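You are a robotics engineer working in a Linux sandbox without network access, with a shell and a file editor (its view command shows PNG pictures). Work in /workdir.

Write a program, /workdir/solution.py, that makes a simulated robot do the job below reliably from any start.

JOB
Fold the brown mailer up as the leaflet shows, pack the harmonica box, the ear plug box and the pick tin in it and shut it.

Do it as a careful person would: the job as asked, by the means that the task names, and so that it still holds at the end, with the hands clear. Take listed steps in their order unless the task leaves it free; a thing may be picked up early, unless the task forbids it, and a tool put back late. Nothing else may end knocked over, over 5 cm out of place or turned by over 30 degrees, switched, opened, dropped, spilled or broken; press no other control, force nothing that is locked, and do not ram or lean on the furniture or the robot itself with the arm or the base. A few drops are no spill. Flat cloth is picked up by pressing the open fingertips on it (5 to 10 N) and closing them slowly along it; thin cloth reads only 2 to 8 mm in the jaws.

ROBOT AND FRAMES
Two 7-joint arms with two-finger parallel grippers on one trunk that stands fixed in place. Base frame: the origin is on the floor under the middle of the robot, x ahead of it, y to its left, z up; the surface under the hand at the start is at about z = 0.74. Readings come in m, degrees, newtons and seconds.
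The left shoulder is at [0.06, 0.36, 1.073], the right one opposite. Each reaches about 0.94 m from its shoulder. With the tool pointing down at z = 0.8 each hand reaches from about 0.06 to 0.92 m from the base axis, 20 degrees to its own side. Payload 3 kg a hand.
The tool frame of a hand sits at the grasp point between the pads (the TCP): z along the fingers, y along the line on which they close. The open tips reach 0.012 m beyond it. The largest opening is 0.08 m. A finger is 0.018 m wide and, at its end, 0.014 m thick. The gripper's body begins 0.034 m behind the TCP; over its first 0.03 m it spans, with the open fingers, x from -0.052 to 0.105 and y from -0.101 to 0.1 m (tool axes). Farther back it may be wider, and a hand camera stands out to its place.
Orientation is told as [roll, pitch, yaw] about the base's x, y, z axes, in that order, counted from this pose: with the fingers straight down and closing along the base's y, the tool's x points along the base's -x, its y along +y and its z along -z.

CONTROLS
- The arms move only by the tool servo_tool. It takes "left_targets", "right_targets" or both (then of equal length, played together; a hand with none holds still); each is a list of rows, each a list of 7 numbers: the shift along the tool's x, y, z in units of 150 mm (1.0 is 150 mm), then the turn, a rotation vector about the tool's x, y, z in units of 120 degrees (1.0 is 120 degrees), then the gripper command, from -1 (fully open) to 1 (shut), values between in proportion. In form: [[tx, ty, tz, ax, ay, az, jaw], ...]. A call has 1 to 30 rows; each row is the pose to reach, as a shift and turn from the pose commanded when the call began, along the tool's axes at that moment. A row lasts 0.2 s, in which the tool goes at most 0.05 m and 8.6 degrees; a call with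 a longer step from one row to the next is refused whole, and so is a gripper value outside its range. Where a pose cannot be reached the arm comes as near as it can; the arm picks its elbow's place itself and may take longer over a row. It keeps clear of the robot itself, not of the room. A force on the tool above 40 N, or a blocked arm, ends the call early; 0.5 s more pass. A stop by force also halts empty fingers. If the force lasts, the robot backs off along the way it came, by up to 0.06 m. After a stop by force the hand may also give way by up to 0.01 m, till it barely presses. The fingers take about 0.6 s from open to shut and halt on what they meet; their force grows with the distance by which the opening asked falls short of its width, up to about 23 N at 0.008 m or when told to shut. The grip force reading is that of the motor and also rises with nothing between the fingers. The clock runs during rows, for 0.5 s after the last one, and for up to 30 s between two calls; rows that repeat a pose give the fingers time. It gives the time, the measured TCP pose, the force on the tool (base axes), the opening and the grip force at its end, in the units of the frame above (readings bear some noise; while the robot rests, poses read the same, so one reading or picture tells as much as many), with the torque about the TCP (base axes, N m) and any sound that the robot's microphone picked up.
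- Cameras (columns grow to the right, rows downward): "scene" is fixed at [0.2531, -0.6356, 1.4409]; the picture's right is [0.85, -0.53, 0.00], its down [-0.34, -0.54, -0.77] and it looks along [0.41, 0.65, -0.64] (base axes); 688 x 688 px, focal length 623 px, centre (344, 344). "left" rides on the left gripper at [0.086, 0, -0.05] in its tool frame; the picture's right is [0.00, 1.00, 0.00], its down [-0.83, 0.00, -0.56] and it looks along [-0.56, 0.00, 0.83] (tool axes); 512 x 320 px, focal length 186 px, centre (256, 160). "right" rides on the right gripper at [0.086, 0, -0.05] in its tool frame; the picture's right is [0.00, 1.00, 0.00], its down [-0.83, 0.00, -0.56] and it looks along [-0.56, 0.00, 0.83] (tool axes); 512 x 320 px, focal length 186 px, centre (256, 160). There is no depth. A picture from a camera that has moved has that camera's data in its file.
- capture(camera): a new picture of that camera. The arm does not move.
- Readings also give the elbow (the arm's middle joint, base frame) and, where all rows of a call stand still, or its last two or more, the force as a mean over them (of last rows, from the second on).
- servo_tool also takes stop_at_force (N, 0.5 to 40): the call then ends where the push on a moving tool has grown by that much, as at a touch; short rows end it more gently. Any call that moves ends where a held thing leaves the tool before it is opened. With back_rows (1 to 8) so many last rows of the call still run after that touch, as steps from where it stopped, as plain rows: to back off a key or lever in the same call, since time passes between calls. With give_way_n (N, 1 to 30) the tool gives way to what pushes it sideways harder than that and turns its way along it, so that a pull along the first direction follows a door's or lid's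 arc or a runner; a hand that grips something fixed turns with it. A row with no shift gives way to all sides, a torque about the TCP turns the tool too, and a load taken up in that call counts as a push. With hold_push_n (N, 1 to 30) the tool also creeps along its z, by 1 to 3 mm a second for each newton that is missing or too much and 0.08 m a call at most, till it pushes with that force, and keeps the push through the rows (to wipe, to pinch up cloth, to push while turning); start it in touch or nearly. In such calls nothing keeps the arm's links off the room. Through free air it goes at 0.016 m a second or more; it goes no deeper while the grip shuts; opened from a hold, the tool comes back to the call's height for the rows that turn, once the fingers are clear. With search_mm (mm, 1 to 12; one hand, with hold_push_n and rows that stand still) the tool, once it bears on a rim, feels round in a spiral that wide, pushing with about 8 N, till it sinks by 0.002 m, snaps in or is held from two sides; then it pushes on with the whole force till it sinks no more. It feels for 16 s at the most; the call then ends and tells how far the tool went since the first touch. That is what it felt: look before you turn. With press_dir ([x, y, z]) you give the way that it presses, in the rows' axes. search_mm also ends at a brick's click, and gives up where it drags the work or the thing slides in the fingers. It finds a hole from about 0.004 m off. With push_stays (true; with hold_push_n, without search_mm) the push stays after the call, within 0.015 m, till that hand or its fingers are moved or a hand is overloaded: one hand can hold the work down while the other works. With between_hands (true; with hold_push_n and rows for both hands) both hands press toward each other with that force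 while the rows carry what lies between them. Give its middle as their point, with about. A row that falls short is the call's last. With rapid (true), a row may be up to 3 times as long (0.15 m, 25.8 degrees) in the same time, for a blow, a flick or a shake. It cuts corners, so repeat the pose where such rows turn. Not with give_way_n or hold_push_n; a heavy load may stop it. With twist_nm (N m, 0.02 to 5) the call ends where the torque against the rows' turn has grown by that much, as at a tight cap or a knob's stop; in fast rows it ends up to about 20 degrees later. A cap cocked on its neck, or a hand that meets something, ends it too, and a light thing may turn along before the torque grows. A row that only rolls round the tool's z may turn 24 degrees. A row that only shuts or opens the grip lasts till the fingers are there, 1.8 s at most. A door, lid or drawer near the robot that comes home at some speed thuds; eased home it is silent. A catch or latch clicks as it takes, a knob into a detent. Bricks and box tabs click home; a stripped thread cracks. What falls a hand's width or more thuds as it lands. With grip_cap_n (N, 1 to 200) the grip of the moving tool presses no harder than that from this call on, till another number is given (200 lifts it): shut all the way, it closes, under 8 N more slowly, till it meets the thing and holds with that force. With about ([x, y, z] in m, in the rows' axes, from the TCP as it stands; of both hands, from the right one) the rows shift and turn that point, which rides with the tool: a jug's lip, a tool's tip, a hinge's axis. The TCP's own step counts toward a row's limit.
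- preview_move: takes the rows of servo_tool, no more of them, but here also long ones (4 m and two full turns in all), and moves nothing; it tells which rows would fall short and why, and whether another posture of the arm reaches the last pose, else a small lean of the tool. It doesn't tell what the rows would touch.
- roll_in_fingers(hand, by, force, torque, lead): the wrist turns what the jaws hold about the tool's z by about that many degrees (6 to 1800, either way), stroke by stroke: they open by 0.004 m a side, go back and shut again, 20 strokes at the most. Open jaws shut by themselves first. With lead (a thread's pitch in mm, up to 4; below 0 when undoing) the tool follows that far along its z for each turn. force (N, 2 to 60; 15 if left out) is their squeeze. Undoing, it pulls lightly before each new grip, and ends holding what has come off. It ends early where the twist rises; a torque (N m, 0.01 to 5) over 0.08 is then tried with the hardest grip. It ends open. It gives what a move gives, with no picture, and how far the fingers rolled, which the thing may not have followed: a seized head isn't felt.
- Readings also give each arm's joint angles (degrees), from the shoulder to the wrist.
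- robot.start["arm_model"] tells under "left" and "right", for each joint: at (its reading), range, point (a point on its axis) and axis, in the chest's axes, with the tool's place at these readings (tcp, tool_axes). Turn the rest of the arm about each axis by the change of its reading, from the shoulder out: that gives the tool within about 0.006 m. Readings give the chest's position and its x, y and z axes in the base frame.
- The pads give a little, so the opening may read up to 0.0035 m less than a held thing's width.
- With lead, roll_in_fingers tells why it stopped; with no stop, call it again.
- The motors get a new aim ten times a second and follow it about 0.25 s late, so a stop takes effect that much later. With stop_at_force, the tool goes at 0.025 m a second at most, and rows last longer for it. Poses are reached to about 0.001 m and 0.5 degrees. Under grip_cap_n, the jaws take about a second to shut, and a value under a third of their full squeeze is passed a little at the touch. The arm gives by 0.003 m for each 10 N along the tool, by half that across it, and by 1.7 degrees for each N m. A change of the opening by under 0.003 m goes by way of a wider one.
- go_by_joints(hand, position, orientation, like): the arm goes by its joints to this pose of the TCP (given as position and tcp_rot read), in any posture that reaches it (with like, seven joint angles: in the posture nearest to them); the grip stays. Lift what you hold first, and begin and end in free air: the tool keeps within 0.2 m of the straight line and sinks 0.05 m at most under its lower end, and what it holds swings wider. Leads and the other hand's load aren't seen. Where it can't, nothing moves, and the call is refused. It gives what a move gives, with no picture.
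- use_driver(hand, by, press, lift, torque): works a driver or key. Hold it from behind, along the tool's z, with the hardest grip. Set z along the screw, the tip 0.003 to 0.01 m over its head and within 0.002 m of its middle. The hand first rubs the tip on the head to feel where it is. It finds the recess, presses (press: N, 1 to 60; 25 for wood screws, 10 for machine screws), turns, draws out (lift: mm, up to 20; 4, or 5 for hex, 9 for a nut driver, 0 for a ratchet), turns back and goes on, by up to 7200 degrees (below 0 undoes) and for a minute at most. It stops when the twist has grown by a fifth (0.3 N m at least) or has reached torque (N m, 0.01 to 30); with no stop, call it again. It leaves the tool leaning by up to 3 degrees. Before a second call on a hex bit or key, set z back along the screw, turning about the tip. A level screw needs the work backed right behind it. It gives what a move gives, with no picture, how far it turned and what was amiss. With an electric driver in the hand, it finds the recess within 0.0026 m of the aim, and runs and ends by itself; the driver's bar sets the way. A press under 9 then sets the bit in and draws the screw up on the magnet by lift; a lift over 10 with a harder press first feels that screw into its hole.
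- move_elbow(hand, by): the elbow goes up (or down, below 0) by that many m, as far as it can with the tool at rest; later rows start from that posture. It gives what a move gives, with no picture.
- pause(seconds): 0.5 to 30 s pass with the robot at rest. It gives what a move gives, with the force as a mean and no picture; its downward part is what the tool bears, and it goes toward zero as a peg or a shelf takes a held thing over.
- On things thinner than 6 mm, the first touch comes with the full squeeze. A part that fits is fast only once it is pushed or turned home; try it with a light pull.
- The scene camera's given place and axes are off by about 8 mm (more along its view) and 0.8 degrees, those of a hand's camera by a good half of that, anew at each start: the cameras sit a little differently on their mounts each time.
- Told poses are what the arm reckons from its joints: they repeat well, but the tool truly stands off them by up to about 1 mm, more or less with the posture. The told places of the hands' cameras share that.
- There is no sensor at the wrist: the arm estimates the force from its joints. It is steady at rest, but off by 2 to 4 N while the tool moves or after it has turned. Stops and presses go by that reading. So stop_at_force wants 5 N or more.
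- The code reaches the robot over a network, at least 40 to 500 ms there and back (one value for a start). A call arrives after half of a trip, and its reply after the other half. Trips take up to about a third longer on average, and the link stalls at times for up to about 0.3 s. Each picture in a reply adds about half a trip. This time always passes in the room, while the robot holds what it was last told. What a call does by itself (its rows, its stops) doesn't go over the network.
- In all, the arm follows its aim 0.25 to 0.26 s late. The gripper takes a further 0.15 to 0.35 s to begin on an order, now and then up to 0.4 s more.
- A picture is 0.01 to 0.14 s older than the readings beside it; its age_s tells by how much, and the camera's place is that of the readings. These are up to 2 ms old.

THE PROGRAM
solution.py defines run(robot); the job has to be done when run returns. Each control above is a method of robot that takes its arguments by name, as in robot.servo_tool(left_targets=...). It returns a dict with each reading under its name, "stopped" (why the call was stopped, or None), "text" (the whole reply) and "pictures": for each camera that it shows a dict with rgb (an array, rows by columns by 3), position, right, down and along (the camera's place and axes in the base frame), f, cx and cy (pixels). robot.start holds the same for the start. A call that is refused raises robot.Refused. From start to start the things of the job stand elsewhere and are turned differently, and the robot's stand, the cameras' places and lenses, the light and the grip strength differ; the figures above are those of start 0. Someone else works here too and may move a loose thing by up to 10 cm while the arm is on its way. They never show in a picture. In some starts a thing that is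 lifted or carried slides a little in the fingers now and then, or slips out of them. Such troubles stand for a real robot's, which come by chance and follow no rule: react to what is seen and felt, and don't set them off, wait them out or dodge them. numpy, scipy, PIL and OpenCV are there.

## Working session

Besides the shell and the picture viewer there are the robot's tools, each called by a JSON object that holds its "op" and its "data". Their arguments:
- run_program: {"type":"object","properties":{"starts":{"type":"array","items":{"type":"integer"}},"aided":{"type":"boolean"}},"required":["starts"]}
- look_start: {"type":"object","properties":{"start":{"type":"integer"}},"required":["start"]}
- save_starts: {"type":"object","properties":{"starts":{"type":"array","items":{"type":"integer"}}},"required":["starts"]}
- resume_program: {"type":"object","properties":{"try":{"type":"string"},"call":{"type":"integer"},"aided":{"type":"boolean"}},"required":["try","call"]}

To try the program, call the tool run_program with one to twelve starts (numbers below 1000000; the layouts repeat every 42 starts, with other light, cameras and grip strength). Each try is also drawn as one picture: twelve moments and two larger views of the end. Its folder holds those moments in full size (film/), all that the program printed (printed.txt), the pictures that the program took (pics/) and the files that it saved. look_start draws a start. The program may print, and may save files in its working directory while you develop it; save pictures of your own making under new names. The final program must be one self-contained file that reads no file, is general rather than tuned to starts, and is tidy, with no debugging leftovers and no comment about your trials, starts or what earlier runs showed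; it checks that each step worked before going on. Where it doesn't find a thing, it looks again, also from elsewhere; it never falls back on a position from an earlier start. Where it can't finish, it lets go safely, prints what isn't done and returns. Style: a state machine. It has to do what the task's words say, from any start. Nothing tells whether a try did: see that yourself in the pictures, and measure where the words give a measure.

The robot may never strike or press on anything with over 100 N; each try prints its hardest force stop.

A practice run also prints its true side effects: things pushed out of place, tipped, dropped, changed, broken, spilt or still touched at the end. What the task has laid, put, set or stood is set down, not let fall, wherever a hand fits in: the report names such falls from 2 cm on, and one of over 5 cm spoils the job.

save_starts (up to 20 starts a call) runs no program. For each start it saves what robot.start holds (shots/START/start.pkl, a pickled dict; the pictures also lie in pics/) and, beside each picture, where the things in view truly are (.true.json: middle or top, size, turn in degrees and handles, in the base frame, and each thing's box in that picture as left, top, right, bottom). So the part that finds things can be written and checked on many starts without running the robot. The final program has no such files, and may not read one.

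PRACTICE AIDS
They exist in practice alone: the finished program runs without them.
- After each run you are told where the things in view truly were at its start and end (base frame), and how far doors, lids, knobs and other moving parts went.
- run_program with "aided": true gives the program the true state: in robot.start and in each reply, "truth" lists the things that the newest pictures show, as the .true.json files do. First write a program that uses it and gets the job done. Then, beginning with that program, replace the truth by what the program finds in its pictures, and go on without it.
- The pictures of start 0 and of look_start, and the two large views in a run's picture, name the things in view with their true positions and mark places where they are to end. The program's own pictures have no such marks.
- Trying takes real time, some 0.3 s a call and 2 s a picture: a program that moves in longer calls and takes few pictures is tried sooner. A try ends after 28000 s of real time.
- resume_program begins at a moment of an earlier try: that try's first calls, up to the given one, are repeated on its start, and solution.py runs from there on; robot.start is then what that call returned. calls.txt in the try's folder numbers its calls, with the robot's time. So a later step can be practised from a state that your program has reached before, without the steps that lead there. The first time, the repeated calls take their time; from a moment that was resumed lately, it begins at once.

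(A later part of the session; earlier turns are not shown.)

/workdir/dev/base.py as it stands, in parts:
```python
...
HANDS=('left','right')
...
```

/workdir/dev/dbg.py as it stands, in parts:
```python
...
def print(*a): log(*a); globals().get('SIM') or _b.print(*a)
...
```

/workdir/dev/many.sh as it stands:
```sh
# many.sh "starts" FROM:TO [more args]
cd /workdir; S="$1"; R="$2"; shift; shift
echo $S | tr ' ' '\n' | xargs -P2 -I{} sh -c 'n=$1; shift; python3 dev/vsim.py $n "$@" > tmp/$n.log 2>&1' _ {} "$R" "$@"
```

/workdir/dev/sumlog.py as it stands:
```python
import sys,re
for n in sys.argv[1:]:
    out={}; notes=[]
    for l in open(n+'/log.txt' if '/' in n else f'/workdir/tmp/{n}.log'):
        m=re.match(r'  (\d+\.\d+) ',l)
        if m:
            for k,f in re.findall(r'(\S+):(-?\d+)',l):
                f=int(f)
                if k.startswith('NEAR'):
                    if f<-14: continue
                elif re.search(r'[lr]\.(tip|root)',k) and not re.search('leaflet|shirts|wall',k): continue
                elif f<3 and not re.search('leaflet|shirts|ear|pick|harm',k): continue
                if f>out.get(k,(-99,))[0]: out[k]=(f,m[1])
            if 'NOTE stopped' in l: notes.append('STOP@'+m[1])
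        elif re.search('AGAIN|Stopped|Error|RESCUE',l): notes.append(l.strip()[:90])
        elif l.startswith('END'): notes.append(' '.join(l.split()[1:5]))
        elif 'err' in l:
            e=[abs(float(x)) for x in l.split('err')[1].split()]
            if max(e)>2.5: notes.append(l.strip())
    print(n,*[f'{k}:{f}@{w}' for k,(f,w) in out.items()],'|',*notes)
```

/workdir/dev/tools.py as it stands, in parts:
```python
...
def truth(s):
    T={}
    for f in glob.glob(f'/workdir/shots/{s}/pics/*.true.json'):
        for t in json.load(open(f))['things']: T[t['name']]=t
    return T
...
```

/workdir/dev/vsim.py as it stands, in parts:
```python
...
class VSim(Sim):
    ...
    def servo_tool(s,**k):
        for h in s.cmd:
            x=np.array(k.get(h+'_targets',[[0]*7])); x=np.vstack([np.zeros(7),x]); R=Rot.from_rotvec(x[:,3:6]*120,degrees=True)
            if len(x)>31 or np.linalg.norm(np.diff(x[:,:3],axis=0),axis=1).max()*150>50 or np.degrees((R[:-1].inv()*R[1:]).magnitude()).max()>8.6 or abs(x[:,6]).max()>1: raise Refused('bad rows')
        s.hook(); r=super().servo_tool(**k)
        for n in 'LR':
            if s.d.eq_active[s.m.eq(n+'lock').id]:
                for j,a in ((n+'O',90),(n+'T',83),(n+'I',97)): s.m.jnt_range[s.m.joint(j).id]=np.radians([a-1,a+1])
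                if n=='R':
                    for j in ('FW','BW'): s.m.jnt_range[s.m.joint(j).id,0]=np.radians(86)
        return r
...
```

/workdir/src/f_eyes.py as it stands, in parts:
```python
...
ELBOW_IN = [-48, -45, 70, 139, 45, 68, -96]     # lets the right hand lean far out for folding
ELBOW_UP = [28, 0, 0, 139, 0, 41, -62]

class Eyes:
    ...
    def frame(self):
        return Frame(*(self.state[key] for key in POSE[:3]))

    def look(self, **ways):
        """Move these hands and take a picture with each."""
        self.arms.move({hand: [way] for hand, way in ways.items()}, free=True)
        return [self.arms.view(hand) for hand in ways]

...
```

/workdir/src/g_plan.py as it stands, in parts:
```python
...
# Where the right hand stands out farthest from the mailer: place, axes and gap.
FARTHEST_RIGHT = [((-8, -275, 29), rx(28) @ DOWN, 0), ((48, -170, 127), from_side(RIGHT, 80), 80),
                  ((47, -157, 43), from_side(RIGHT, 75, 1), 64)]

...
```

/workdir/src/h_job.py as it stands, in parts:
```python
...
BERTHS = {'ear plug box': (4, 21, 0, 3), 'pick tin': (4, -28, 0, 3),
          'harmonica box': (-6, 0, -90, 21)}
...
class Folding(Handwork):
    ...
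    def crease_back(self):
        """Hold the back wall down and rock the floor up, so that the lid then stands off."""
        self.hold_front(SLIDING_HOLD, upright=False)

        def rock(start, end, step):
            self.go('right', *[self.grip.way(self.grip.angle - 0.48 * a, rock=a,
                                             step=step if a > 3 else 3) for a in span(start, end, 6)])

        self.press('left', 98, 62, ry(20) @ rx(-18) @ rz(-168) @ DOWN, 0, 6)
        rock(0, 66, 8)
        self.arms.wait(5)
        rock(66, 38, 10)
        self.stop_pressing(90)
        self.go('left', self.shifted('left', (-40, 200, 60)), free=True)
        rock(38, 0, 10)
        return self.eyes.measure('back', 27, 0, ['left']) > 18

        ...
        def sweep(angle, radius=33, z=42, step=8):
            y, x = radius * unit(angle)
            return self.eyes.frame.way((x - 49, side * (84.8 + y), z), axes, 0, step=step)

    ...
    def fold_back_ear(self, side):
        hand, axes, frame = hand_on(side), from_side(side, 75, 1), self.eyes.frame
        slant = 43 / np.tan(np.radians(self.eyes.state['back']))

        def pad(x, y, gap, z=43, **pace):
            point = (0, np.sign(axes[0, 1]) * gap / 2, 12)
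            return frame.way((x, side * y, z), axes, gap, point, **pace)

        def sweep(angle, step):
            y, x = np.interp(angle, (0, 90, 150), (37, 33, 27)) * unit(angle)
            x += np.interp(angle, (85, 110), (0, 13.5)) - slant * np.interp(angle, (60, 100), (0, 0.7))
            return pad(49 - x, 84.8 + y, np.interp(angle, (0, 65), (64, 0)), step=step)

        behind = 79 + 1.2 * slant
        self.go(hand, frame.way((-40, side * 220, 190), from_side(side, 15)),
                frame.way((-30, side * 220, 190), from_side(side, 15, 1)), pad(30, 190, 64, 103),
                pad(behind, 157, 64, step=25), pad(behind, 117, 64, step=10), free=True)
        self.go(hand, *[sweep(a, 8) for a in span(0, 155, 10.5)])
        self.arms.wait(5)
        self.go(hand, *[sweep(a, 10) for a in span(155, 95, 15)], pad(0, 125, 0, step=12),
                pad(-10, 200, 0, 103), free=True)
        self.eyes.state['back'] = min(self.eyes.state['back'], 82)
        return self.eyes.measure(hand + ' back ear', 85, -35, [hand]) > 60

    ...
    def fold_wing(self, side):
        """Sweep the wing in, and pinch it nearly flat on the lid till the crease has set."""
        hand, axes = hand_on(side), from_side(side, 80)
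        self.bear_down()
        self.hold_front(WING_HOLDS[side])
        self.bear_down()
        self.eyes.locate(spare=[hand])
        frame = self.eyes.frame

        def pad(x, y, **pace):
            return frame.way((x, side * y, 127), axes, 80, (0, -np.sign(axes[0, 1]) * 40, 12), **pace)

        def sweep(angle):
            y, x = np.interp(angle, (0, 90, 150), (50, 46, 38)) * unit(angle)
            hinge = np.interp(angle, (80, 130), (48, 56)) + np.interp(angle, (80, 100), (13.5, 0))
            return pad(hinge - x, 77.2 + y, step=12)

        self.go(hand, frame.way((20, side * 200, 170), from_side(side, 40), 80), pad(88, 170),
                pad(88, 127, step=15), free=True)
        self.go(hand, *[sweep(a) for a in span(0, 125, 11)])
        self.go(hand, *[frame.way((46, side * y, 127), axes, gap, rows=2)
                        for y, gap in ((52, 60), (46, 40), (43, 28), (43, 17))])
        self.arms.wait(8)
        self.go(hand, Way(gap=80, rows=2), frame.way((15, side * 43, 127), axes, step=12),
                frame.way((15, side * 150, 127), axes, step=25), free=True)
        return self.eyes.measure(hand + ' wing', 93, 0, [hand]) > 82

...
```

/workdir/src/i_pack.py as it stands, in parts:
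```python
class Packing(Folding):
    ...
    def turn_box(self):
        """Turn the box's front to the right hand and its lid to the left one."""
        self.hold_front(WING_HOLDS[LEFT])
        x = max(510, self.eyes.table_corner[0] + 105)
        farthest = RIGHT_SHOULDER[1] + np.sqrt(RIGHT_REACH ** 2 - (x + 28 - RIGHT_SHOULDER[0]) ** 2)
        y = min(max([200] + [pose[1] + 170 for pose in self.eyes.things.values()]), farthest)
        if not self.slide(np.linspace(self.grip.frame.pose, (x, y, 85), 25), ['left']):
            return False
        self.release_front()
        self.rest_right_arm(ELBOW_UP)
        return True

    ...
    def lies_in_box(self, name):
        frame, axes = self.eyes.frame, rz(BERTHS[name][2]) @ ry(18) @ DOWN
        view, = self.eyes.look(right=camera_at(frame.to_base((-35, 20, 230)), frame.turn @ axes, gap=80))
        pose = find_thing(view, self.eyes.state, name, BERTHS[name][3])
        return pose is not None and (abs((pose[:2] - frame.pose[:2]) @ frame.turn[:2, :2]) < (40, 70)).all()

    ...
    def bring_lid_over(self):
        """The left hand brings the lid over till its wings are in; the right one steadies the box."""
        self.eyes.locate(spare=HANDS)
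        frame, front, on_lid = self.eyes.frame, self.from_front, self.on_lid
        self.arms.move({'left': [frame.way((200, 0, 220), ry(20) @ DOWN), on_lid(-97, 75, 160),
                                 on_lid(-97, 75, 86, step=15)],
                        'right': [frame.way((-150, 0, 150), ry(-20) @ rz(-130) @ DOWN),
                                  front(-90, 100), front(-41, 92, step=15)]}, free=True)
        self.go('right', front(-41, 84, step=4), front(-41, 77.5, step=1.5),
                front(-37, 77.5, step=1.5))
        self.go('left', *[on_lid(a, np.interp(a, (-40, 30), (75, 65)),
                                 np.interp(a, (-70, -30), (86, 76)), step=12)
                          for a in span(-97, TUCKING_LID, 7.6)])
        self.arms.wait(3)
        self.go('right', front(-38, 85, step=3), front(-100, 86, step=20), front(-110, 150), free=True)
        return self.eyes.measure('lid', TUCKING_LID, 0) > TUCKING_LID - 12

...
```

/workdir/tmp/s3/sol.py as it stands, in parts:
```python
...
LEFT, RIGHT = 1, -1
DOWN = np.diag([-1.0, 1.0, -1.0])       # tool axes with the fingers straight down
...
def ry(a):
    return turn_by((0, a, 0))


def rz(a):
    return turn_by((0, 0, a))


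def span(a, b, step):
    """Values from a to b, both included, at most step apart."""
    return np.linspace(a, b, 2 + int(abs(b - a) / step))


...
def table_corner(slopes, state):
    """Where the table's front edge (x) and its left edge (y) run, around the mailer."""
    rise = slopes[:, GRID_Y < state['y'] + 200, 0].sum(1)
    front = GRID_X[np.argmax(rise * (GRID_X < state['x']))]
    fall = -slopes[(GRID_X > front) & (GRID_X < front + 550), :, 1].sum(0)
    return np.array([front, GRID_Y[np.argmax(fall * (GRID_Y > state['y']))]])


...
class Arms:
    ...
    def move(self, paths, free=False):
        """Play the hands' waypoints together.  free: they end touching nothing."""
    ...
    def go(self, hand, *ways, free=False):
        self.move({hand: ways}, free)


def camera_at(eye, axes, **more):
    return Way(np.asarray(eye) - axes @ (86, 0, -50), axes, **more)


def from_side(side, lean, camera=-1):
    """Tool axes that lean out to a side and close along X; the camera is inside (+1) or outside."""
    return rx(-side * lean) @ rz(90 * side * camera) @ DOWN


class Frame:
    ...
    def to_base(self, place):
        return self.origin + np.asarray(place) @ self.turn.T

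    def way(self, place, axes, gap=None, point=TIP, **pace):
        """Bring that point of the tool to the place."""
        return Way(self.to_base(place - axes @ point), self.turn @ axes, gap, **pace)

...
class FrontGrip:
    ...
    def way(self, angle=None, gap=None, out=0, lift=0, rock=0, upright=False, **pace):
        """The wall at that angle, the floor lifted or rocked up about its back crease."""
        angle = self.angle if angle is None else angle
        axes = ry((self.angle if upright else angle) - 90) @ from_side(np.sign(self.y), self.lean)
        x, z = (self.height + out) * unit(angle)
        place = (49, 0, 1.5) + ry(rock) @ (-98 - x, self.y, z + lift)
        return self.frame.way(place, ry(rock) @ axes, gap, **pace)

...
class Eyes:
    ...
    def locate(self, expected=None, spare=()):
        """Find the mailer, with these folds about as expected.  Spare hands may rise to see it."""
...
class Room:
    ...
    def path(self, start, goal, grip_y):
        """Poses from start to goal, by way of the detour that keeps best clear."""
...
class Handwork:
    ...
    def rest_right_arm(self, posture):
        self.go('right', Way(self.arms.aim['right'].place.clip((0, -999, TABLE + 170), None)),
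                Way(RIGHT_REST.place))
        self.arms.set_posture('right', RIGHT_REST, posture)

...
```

```bash
cd /workdir && python3 - <<'EOF'
p='src/g_plan.py'; s=open(p).read()
s=s.replace("((48, -170, 127), from_side(RIGHT, 80), 80)","((78, -158, 127), from_side(RIGHT, 80), 0)").replace("((47, -157, 43), from_side(RIGHT, 75, 1), 64)","((47, -150, 52), from_side(RIGHT, 75, 1), 80)")
open(p,'w').write(s)
p='src/h_job.py'; s=open(p).read()
s=s.replace("""        def pad(x, y, **pace):
            return frame.way((x, side * y, 127), axes, 80, (0, -np.sign(axes[0, 1]) * 40, 12), **pace)
""","""        def pad(x, y, **pace):
            gap = np.clip(2 * (78 - x), 0, 80)
            return frame.way((x + gap / 2, side * y, 127), axes, gap, **pace)
""").replace("""from_side(side, 40), 80), pad(88, 170),
                pad(88, 127, step=15), free=True)""","""from_side(side, 40), 0), pad(20, 158),
                pad(78, 158, step=25), pad(78, 127, step=15), free=True)""")
s=s.replace("behind = 79 + 1.2 * slant","behind = 87 + 1.2 * slant").replace("""pad(30, 190, 64, 103),
                pad(behind, 157, 64, step=25), pad(behind, 117, 64, step=10), free=True)""","""pad(30, 190, 80, 103),
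                pad(behind, 150, 80, 52, step=25), pad(behind, 112, 80, 52, step=10), free=True)""")
s=s.replace("""        self.go(hand, *[sweep(a, 8) for a in span(0, 155, 10.5)])""","""        self.go(hand, pad(60, 118, 70, 50, step=8), *[sweep(a, 8) for a in span(0, 155, 10.5)])""")
s=s.replace("rz(-168) @ DOWN","rz(-160) @ DOWN")
open(p,'w').write(s)
p='src/i_pack.py'; s=open(p).read()
s=s.replace("""        frame, axes = self.eyes.frame, rz(BERTHS[name][2]) @ ry(18) @ DOWN
        view, = self.eyes.look(right=camera_at(frame.to_base((-35, 20, 230)), frame.turn @ axes, gap=80))
""","""        frame = self.eyes.frame
        view, = self.eyes.look(right=frame.way((15, -15, 150), rz(BERTHS[name][2]) @ DOWN, 80))
""")
open(p,'w').write(s)
p='src/f_eyes.py'; s=open(p).read()
s=s.replace("[28, 0, 0, 139, 0, 41, -62]","[29, -15, 0, 142, 0, 53, -62]")
open(p,'w').write(s)
p='dev/vsim.py'; s=open(p).read()
s=s.replace("for j in ('FW','BW'): s.m.jnt_range[s.m.joint(j).id,0]=np.radians(86)","for j in ('FW','BW'): s.m.jnt_range[s.m.joint(j).id,0]=np.radians(84)")
open(p,'w').write(s)
EOF
S="31 3 9 5"; time sh dev/many.sh "$S" 4: ; python3 dev/sumlog.py $S | cut -c1-900;  for n in $S; do echo $n $(grep -E "^  5\.[0-9]+ .*\|" tmp/$n.log | tail -1 | sed 's/.*|//' | cut -c1-16); grep -B1 RESCUE tmp/$n.log | grep meas; done; grep " 2[45]\." tmp/9.log | cut -c1-200
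```

```text
31 NEAR-body/blk:-14@14.11 LT~l.body:37@14.18 RT~r.body:7@15.21 right~J6LOW:20@23.1 right~UNREACH:3@23.2 base~ear:2@24.2 | loc #232 q=0.40/652 v2 1.0s moved -3 -1 -0 err -3.1 -0.7 -0.3 STOP@24.2 STOP@24.3 STOP@24.4 Stopped at "tuck the flap in": a hand is blocked. FW=81 BW=89 LID=29 TF=72
3 LT~l.body:29@14.18 RT~r.body:18@15.21 base~ear:3@23.4 ear~harmonica:2@23.4 | STOP@25.1 FW=85 BW=90 LID=91 TF=88
9 NEAR-body/blk:-14@14.11 LT~l.body:30@14.18 RT~r.body:10@15.21 base~ear:2@25.1 | loc #220 q=0.36/679 v2 1.0s moved 5 -1 0 err 4.8 -1.2 0.3 STOP@25.1 FW=85 BW=89 LID=91 TF=88
5 LT~l.body:27@14.17 RT~r.body:13@15.21 base~ear:2@23.4 | STOP@25.1 FW=85 BW=89 LID=91 TF=88
31 491 303 0 0
3 503 359 -0 1
9 547 254 0 1
5 483 359 -0 0
  24.1 #235 t=416 l60 R60 TF=128 | 552 198 85 0 LID~l.tipp:4 LID~l.tipm:1 TF~r.tipp:1 TF~r.tipm:2
  24.2 #236 t=418 L60[1 4 8] R60 LID=56 TF=112 LFE=145 LBE=106 LW=101 | 551 197 85 1 LID~l.tipp:6 LID~l.tipm:6 TF~r.tipp:1 TF~r.tipm:3
  24.3 #237 t=419 l60[1 3 8] R60 FW=81 LID~l.tipp:4 LID~l.tipm:5 TF~r.tipm:1
  25.1 #240 t=421 L60 r60 TF=98 LFE=140 | 551 197 85 0 NOTE stopped in row 5 (left hand): force; commanded pose base~ear:2
  25.2 #241 t=426 L60[0 2 16] r60 LID=90 TF=89 LFE=125 LBE=102 | 550 196 85 0 base~ear:2
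  25.3 #242 t=430 l60[-2 3 13] R60 FW=89 LFE=138 LBE=106 LW=115 | 550 197 85 0 FW~r.tipp:4 FW~r.tipm:2 NEAR-tip/tip:-18
  25.4 #243 t=431 l60[-3 2 13] r60 LID=92 FW~r.tipp:4 FW~r.tipm:1 LID~l.tipp:7 LID~l.tipm:9
  25.5 #244 t=433 L60 r60 LFE=135 | 551 199 85 0 FW~r.tipp:3 LID~l.tipp:7 LID~l.tipm:8 FW~r.tipm:1 NEAR-tip/tip:-20
  25.6 #245 t=435 l60 R60 FW=85 LW=112 FW~r.tipm:1
real	3m7.244s
user	6m5.694s
sys	0m0.482s
```

```bash
cd /workdir && python3 - <<'EOF'
p='src/i_pack.py'; s=open(p).read()
s=s.replace("x = max(510, self.eyes.table_corner[0] + 105)","x = max(480, self.eyes.table_corner[0] + 110)")
s=s.replace("""        self.eyes.locate(spare=HANDS)
        frame, front, on_lid = self.eyes.frame, self.from_front, self.on_lid
        self.arms.move({'left': [frame.way((200, 0, 220), ry(20) @ DOWN), on_lid(-97, 75, 160),
                                 on_lid(-97, 75, 86, step=15)],
                        'right': [frame.way((-150, 0, 150), ry(-20) @ rz(-130) @ DOWN),
                                  front(-90, 100), front(-41, 92, step=15)]}, free=True)
""","""        frame, front, on_lid = self.eyes.frame, self.from_front, self.on_lid
        self.rest_right_arm(ELBOW_IN)
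        self.arms.move({'left': [frame.way((200, 0, 220), ry(20) @ DOWN), on_lid(-97, 75, 160)],
                        'right': [frame.way((-150, 0, 170), ry(-20) @ rz(-130) @ DOWN),
                                  front(-100, 110)]}, free=True)
        self.eyes.locate(spare=HANDS)
        self.arms.move({'left': [on_lid(-97, 75, 86, step=15)], 'right': [front(-41, 92)]}, free=True)
""")
open(p,'w').write(s)
EOF
S="31 3 9 5"; time sh dev/many.sh "$S" 19: ; python3 dev/sumlog.py $S | cut -c1-900;  grep " 2[345]\." tmp/31.log | cut -c1-200
```

```text
31 right~J6LOW:15@20.5 | loc #50 q=0.38/733 v2 1.1s moved -3 -1 -0 err -3.0 -0.7 -0.4 STOP@24.2 STOP@24.3 STOP@24.4 Stopped at "tuck the flap in": a hand is blocked. FW=81 BW=89 LID=29 TF=72
3 | STOP@25.1 FW=85 BW=90 LID=91 TF=88
9 | STOP@25.1 FW=85 BW=89 LID=91 TF=88
5 | STOP@25.1 FW=85 BW=90 LID=91 TF=88
  23.1 #55 t=416 l50 R80 
  23.2 #56 t=418 l50 r80 
  23.3 #57 t=424 L60 R60  | 480 197 85 0
  23.4 #58 t=425 L60 R60 
  23.5 #61 t=426 L60 R60 LID=-63 TF=65 | 480 196 85 0 TF~l.cam:0
  23.6 #62 t=429 l60 R60[0 -1 12]  FW~r.tipp:7 FW~r.tipm:8
  23.7 #63 t=433 L60 r60[1 -1 10] BW=91 LID=39 | 479 197 85 1 FW~r.tipp:7 FW~r.tipm:8 LID~l.tipp:2 LID~l.tipm:1
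  23.8 #64 t=434 l60 r60[1 -1 10]  FW~r.tipp:5 FW~r.tipm:6 LID~l.tipp:2 LID~l.tipm:1
  23.9 #65 t=436 l60 R60 FW=83 FW~r.tipp:5 FW~r.tipm:5 LID~l.tipp:2
  24.1 #68 t=440 l60 R60 TF=127 LID~l.tipp:2 LID~l.tipm:1 TF~r.tipp:1 TF~r.tipm:2
  24.2 #69 t=442 L60[0 4 8] R60 TF=116 | 479 197 85 2 NOTE stopped in row 8 (left hand): force; commanded pose TF~r.tipp:1 TF~r.tipm:2
  24.3 #70 t=445 L60[0 4 8] R60  NOTE stopped in row 16 (left hand): force; commanded pose TF~r.tipp:1 TF~r.tipm:1
  24.4 #71 t=448 L60[0 4 8] R60  | 480 196 85 2 NOTE stopped in row 15 (left hand): force; commanded pose TF~r.tipp:2 TF~r.tipm:1
  24.5 #72 t=451 L70 r60  | 479 196 85 0 LID~l.tipp:4 LID~l.tipm:4 TF~r.tipp:1
  24.6 #73 t=454 l70 R70 LID=29 TF=72 | 479 197 85 0 TF~r.tipp:1 TF~r.tipm:1
real	1m0.352s
user	1m53.869s
sys	0m0.303s
```

```bash
cd /workdir && python3 dev/vsim.py 31 24:24 tags=24.2 "views=views=((150,50),(90,5),(0,89)),span=.26,size=500,at=(0,0,.06)" cols=3 "patch=[S.col.__setitem__(k,None) for k in S.col if '.' in k and 'tip' not in k]" | tail -1 | cut -c1-200
```

```text
END FW=81 BW=89 LID=29 TF=71 LFE=109 LBE=109 LW=87 LO=86 LT=84 LI=99 RFE=89 RBE=89 RW=89 RO=90 RT=83 RI=97
```

View /workdir/v/a.png

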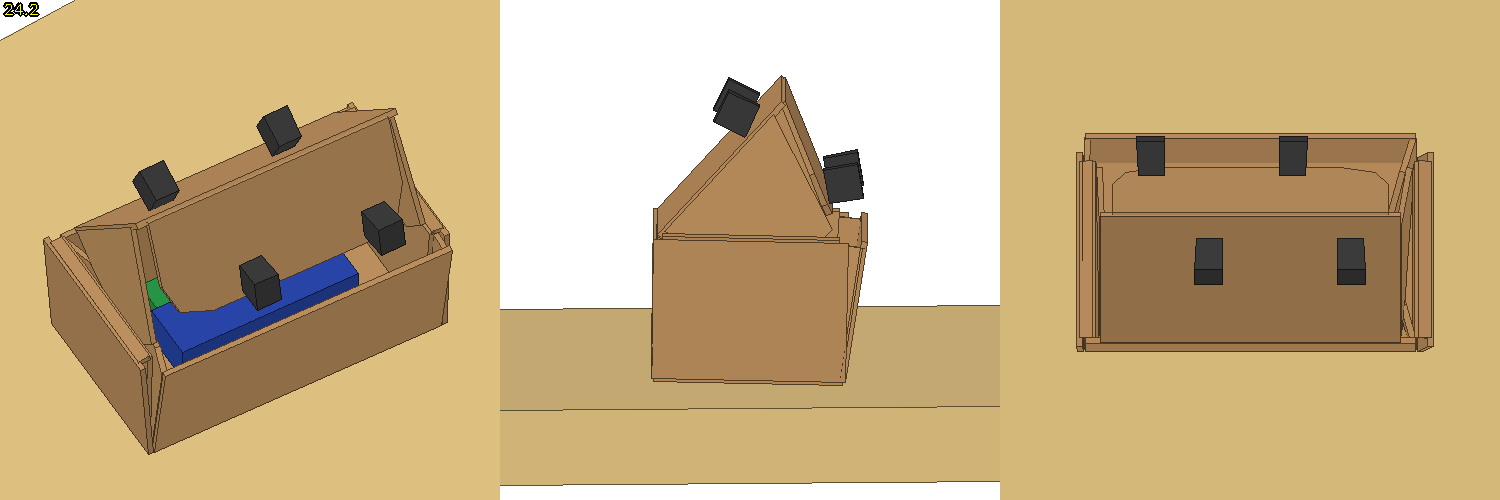

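```bash
cd /workdir && cat > dev/build.sh <<'EOF'
cd /workdir; cat src/*.py > solution.py; [ "$1" = dbg ] && cat dev/dbg.py >> solution.py; [ -n "$2" ] && echo "$2" >> solution.py; python3 -m py_compile solution.py && wc -l solution.py; rm -rf __pycache__
EOF
sh dev/build.sh dbg; python3 - <<'EOF'
import sys; sys.path.insert(0,'/workdir/dev')
import tools
print([(n,int((tools.truth(n)['brown mailer']['yaw']+90+120)%360-120)) for n in range(40)])
EOF
grep -l "AGAIN make room" tmp/*.log
```

```text
1597 solution.py
[(0, -7), (1, -4), (2, -14), (3, -20), (4, 21), (5, 110), (6, 17), (7, -1), (8, 31), (9, 27), (10, -2), (11, -7), (12, -4), (13, 37), (14, 105), (15, 35), (16, 1), (17, 29), (18, 20), (19, 4), (20, 140), (21, 4), (22, 0), (23, 13), (24, 17), (25, 19), (26, -7), (27, 12), (28, -33), (29, 3), (30, 74), (31, 113), (32, -6), (33, 8), (34, 5), (35, -11), (36, 7), (37, -3), (38, 24), (39, -8)]
tmp/20.log
```

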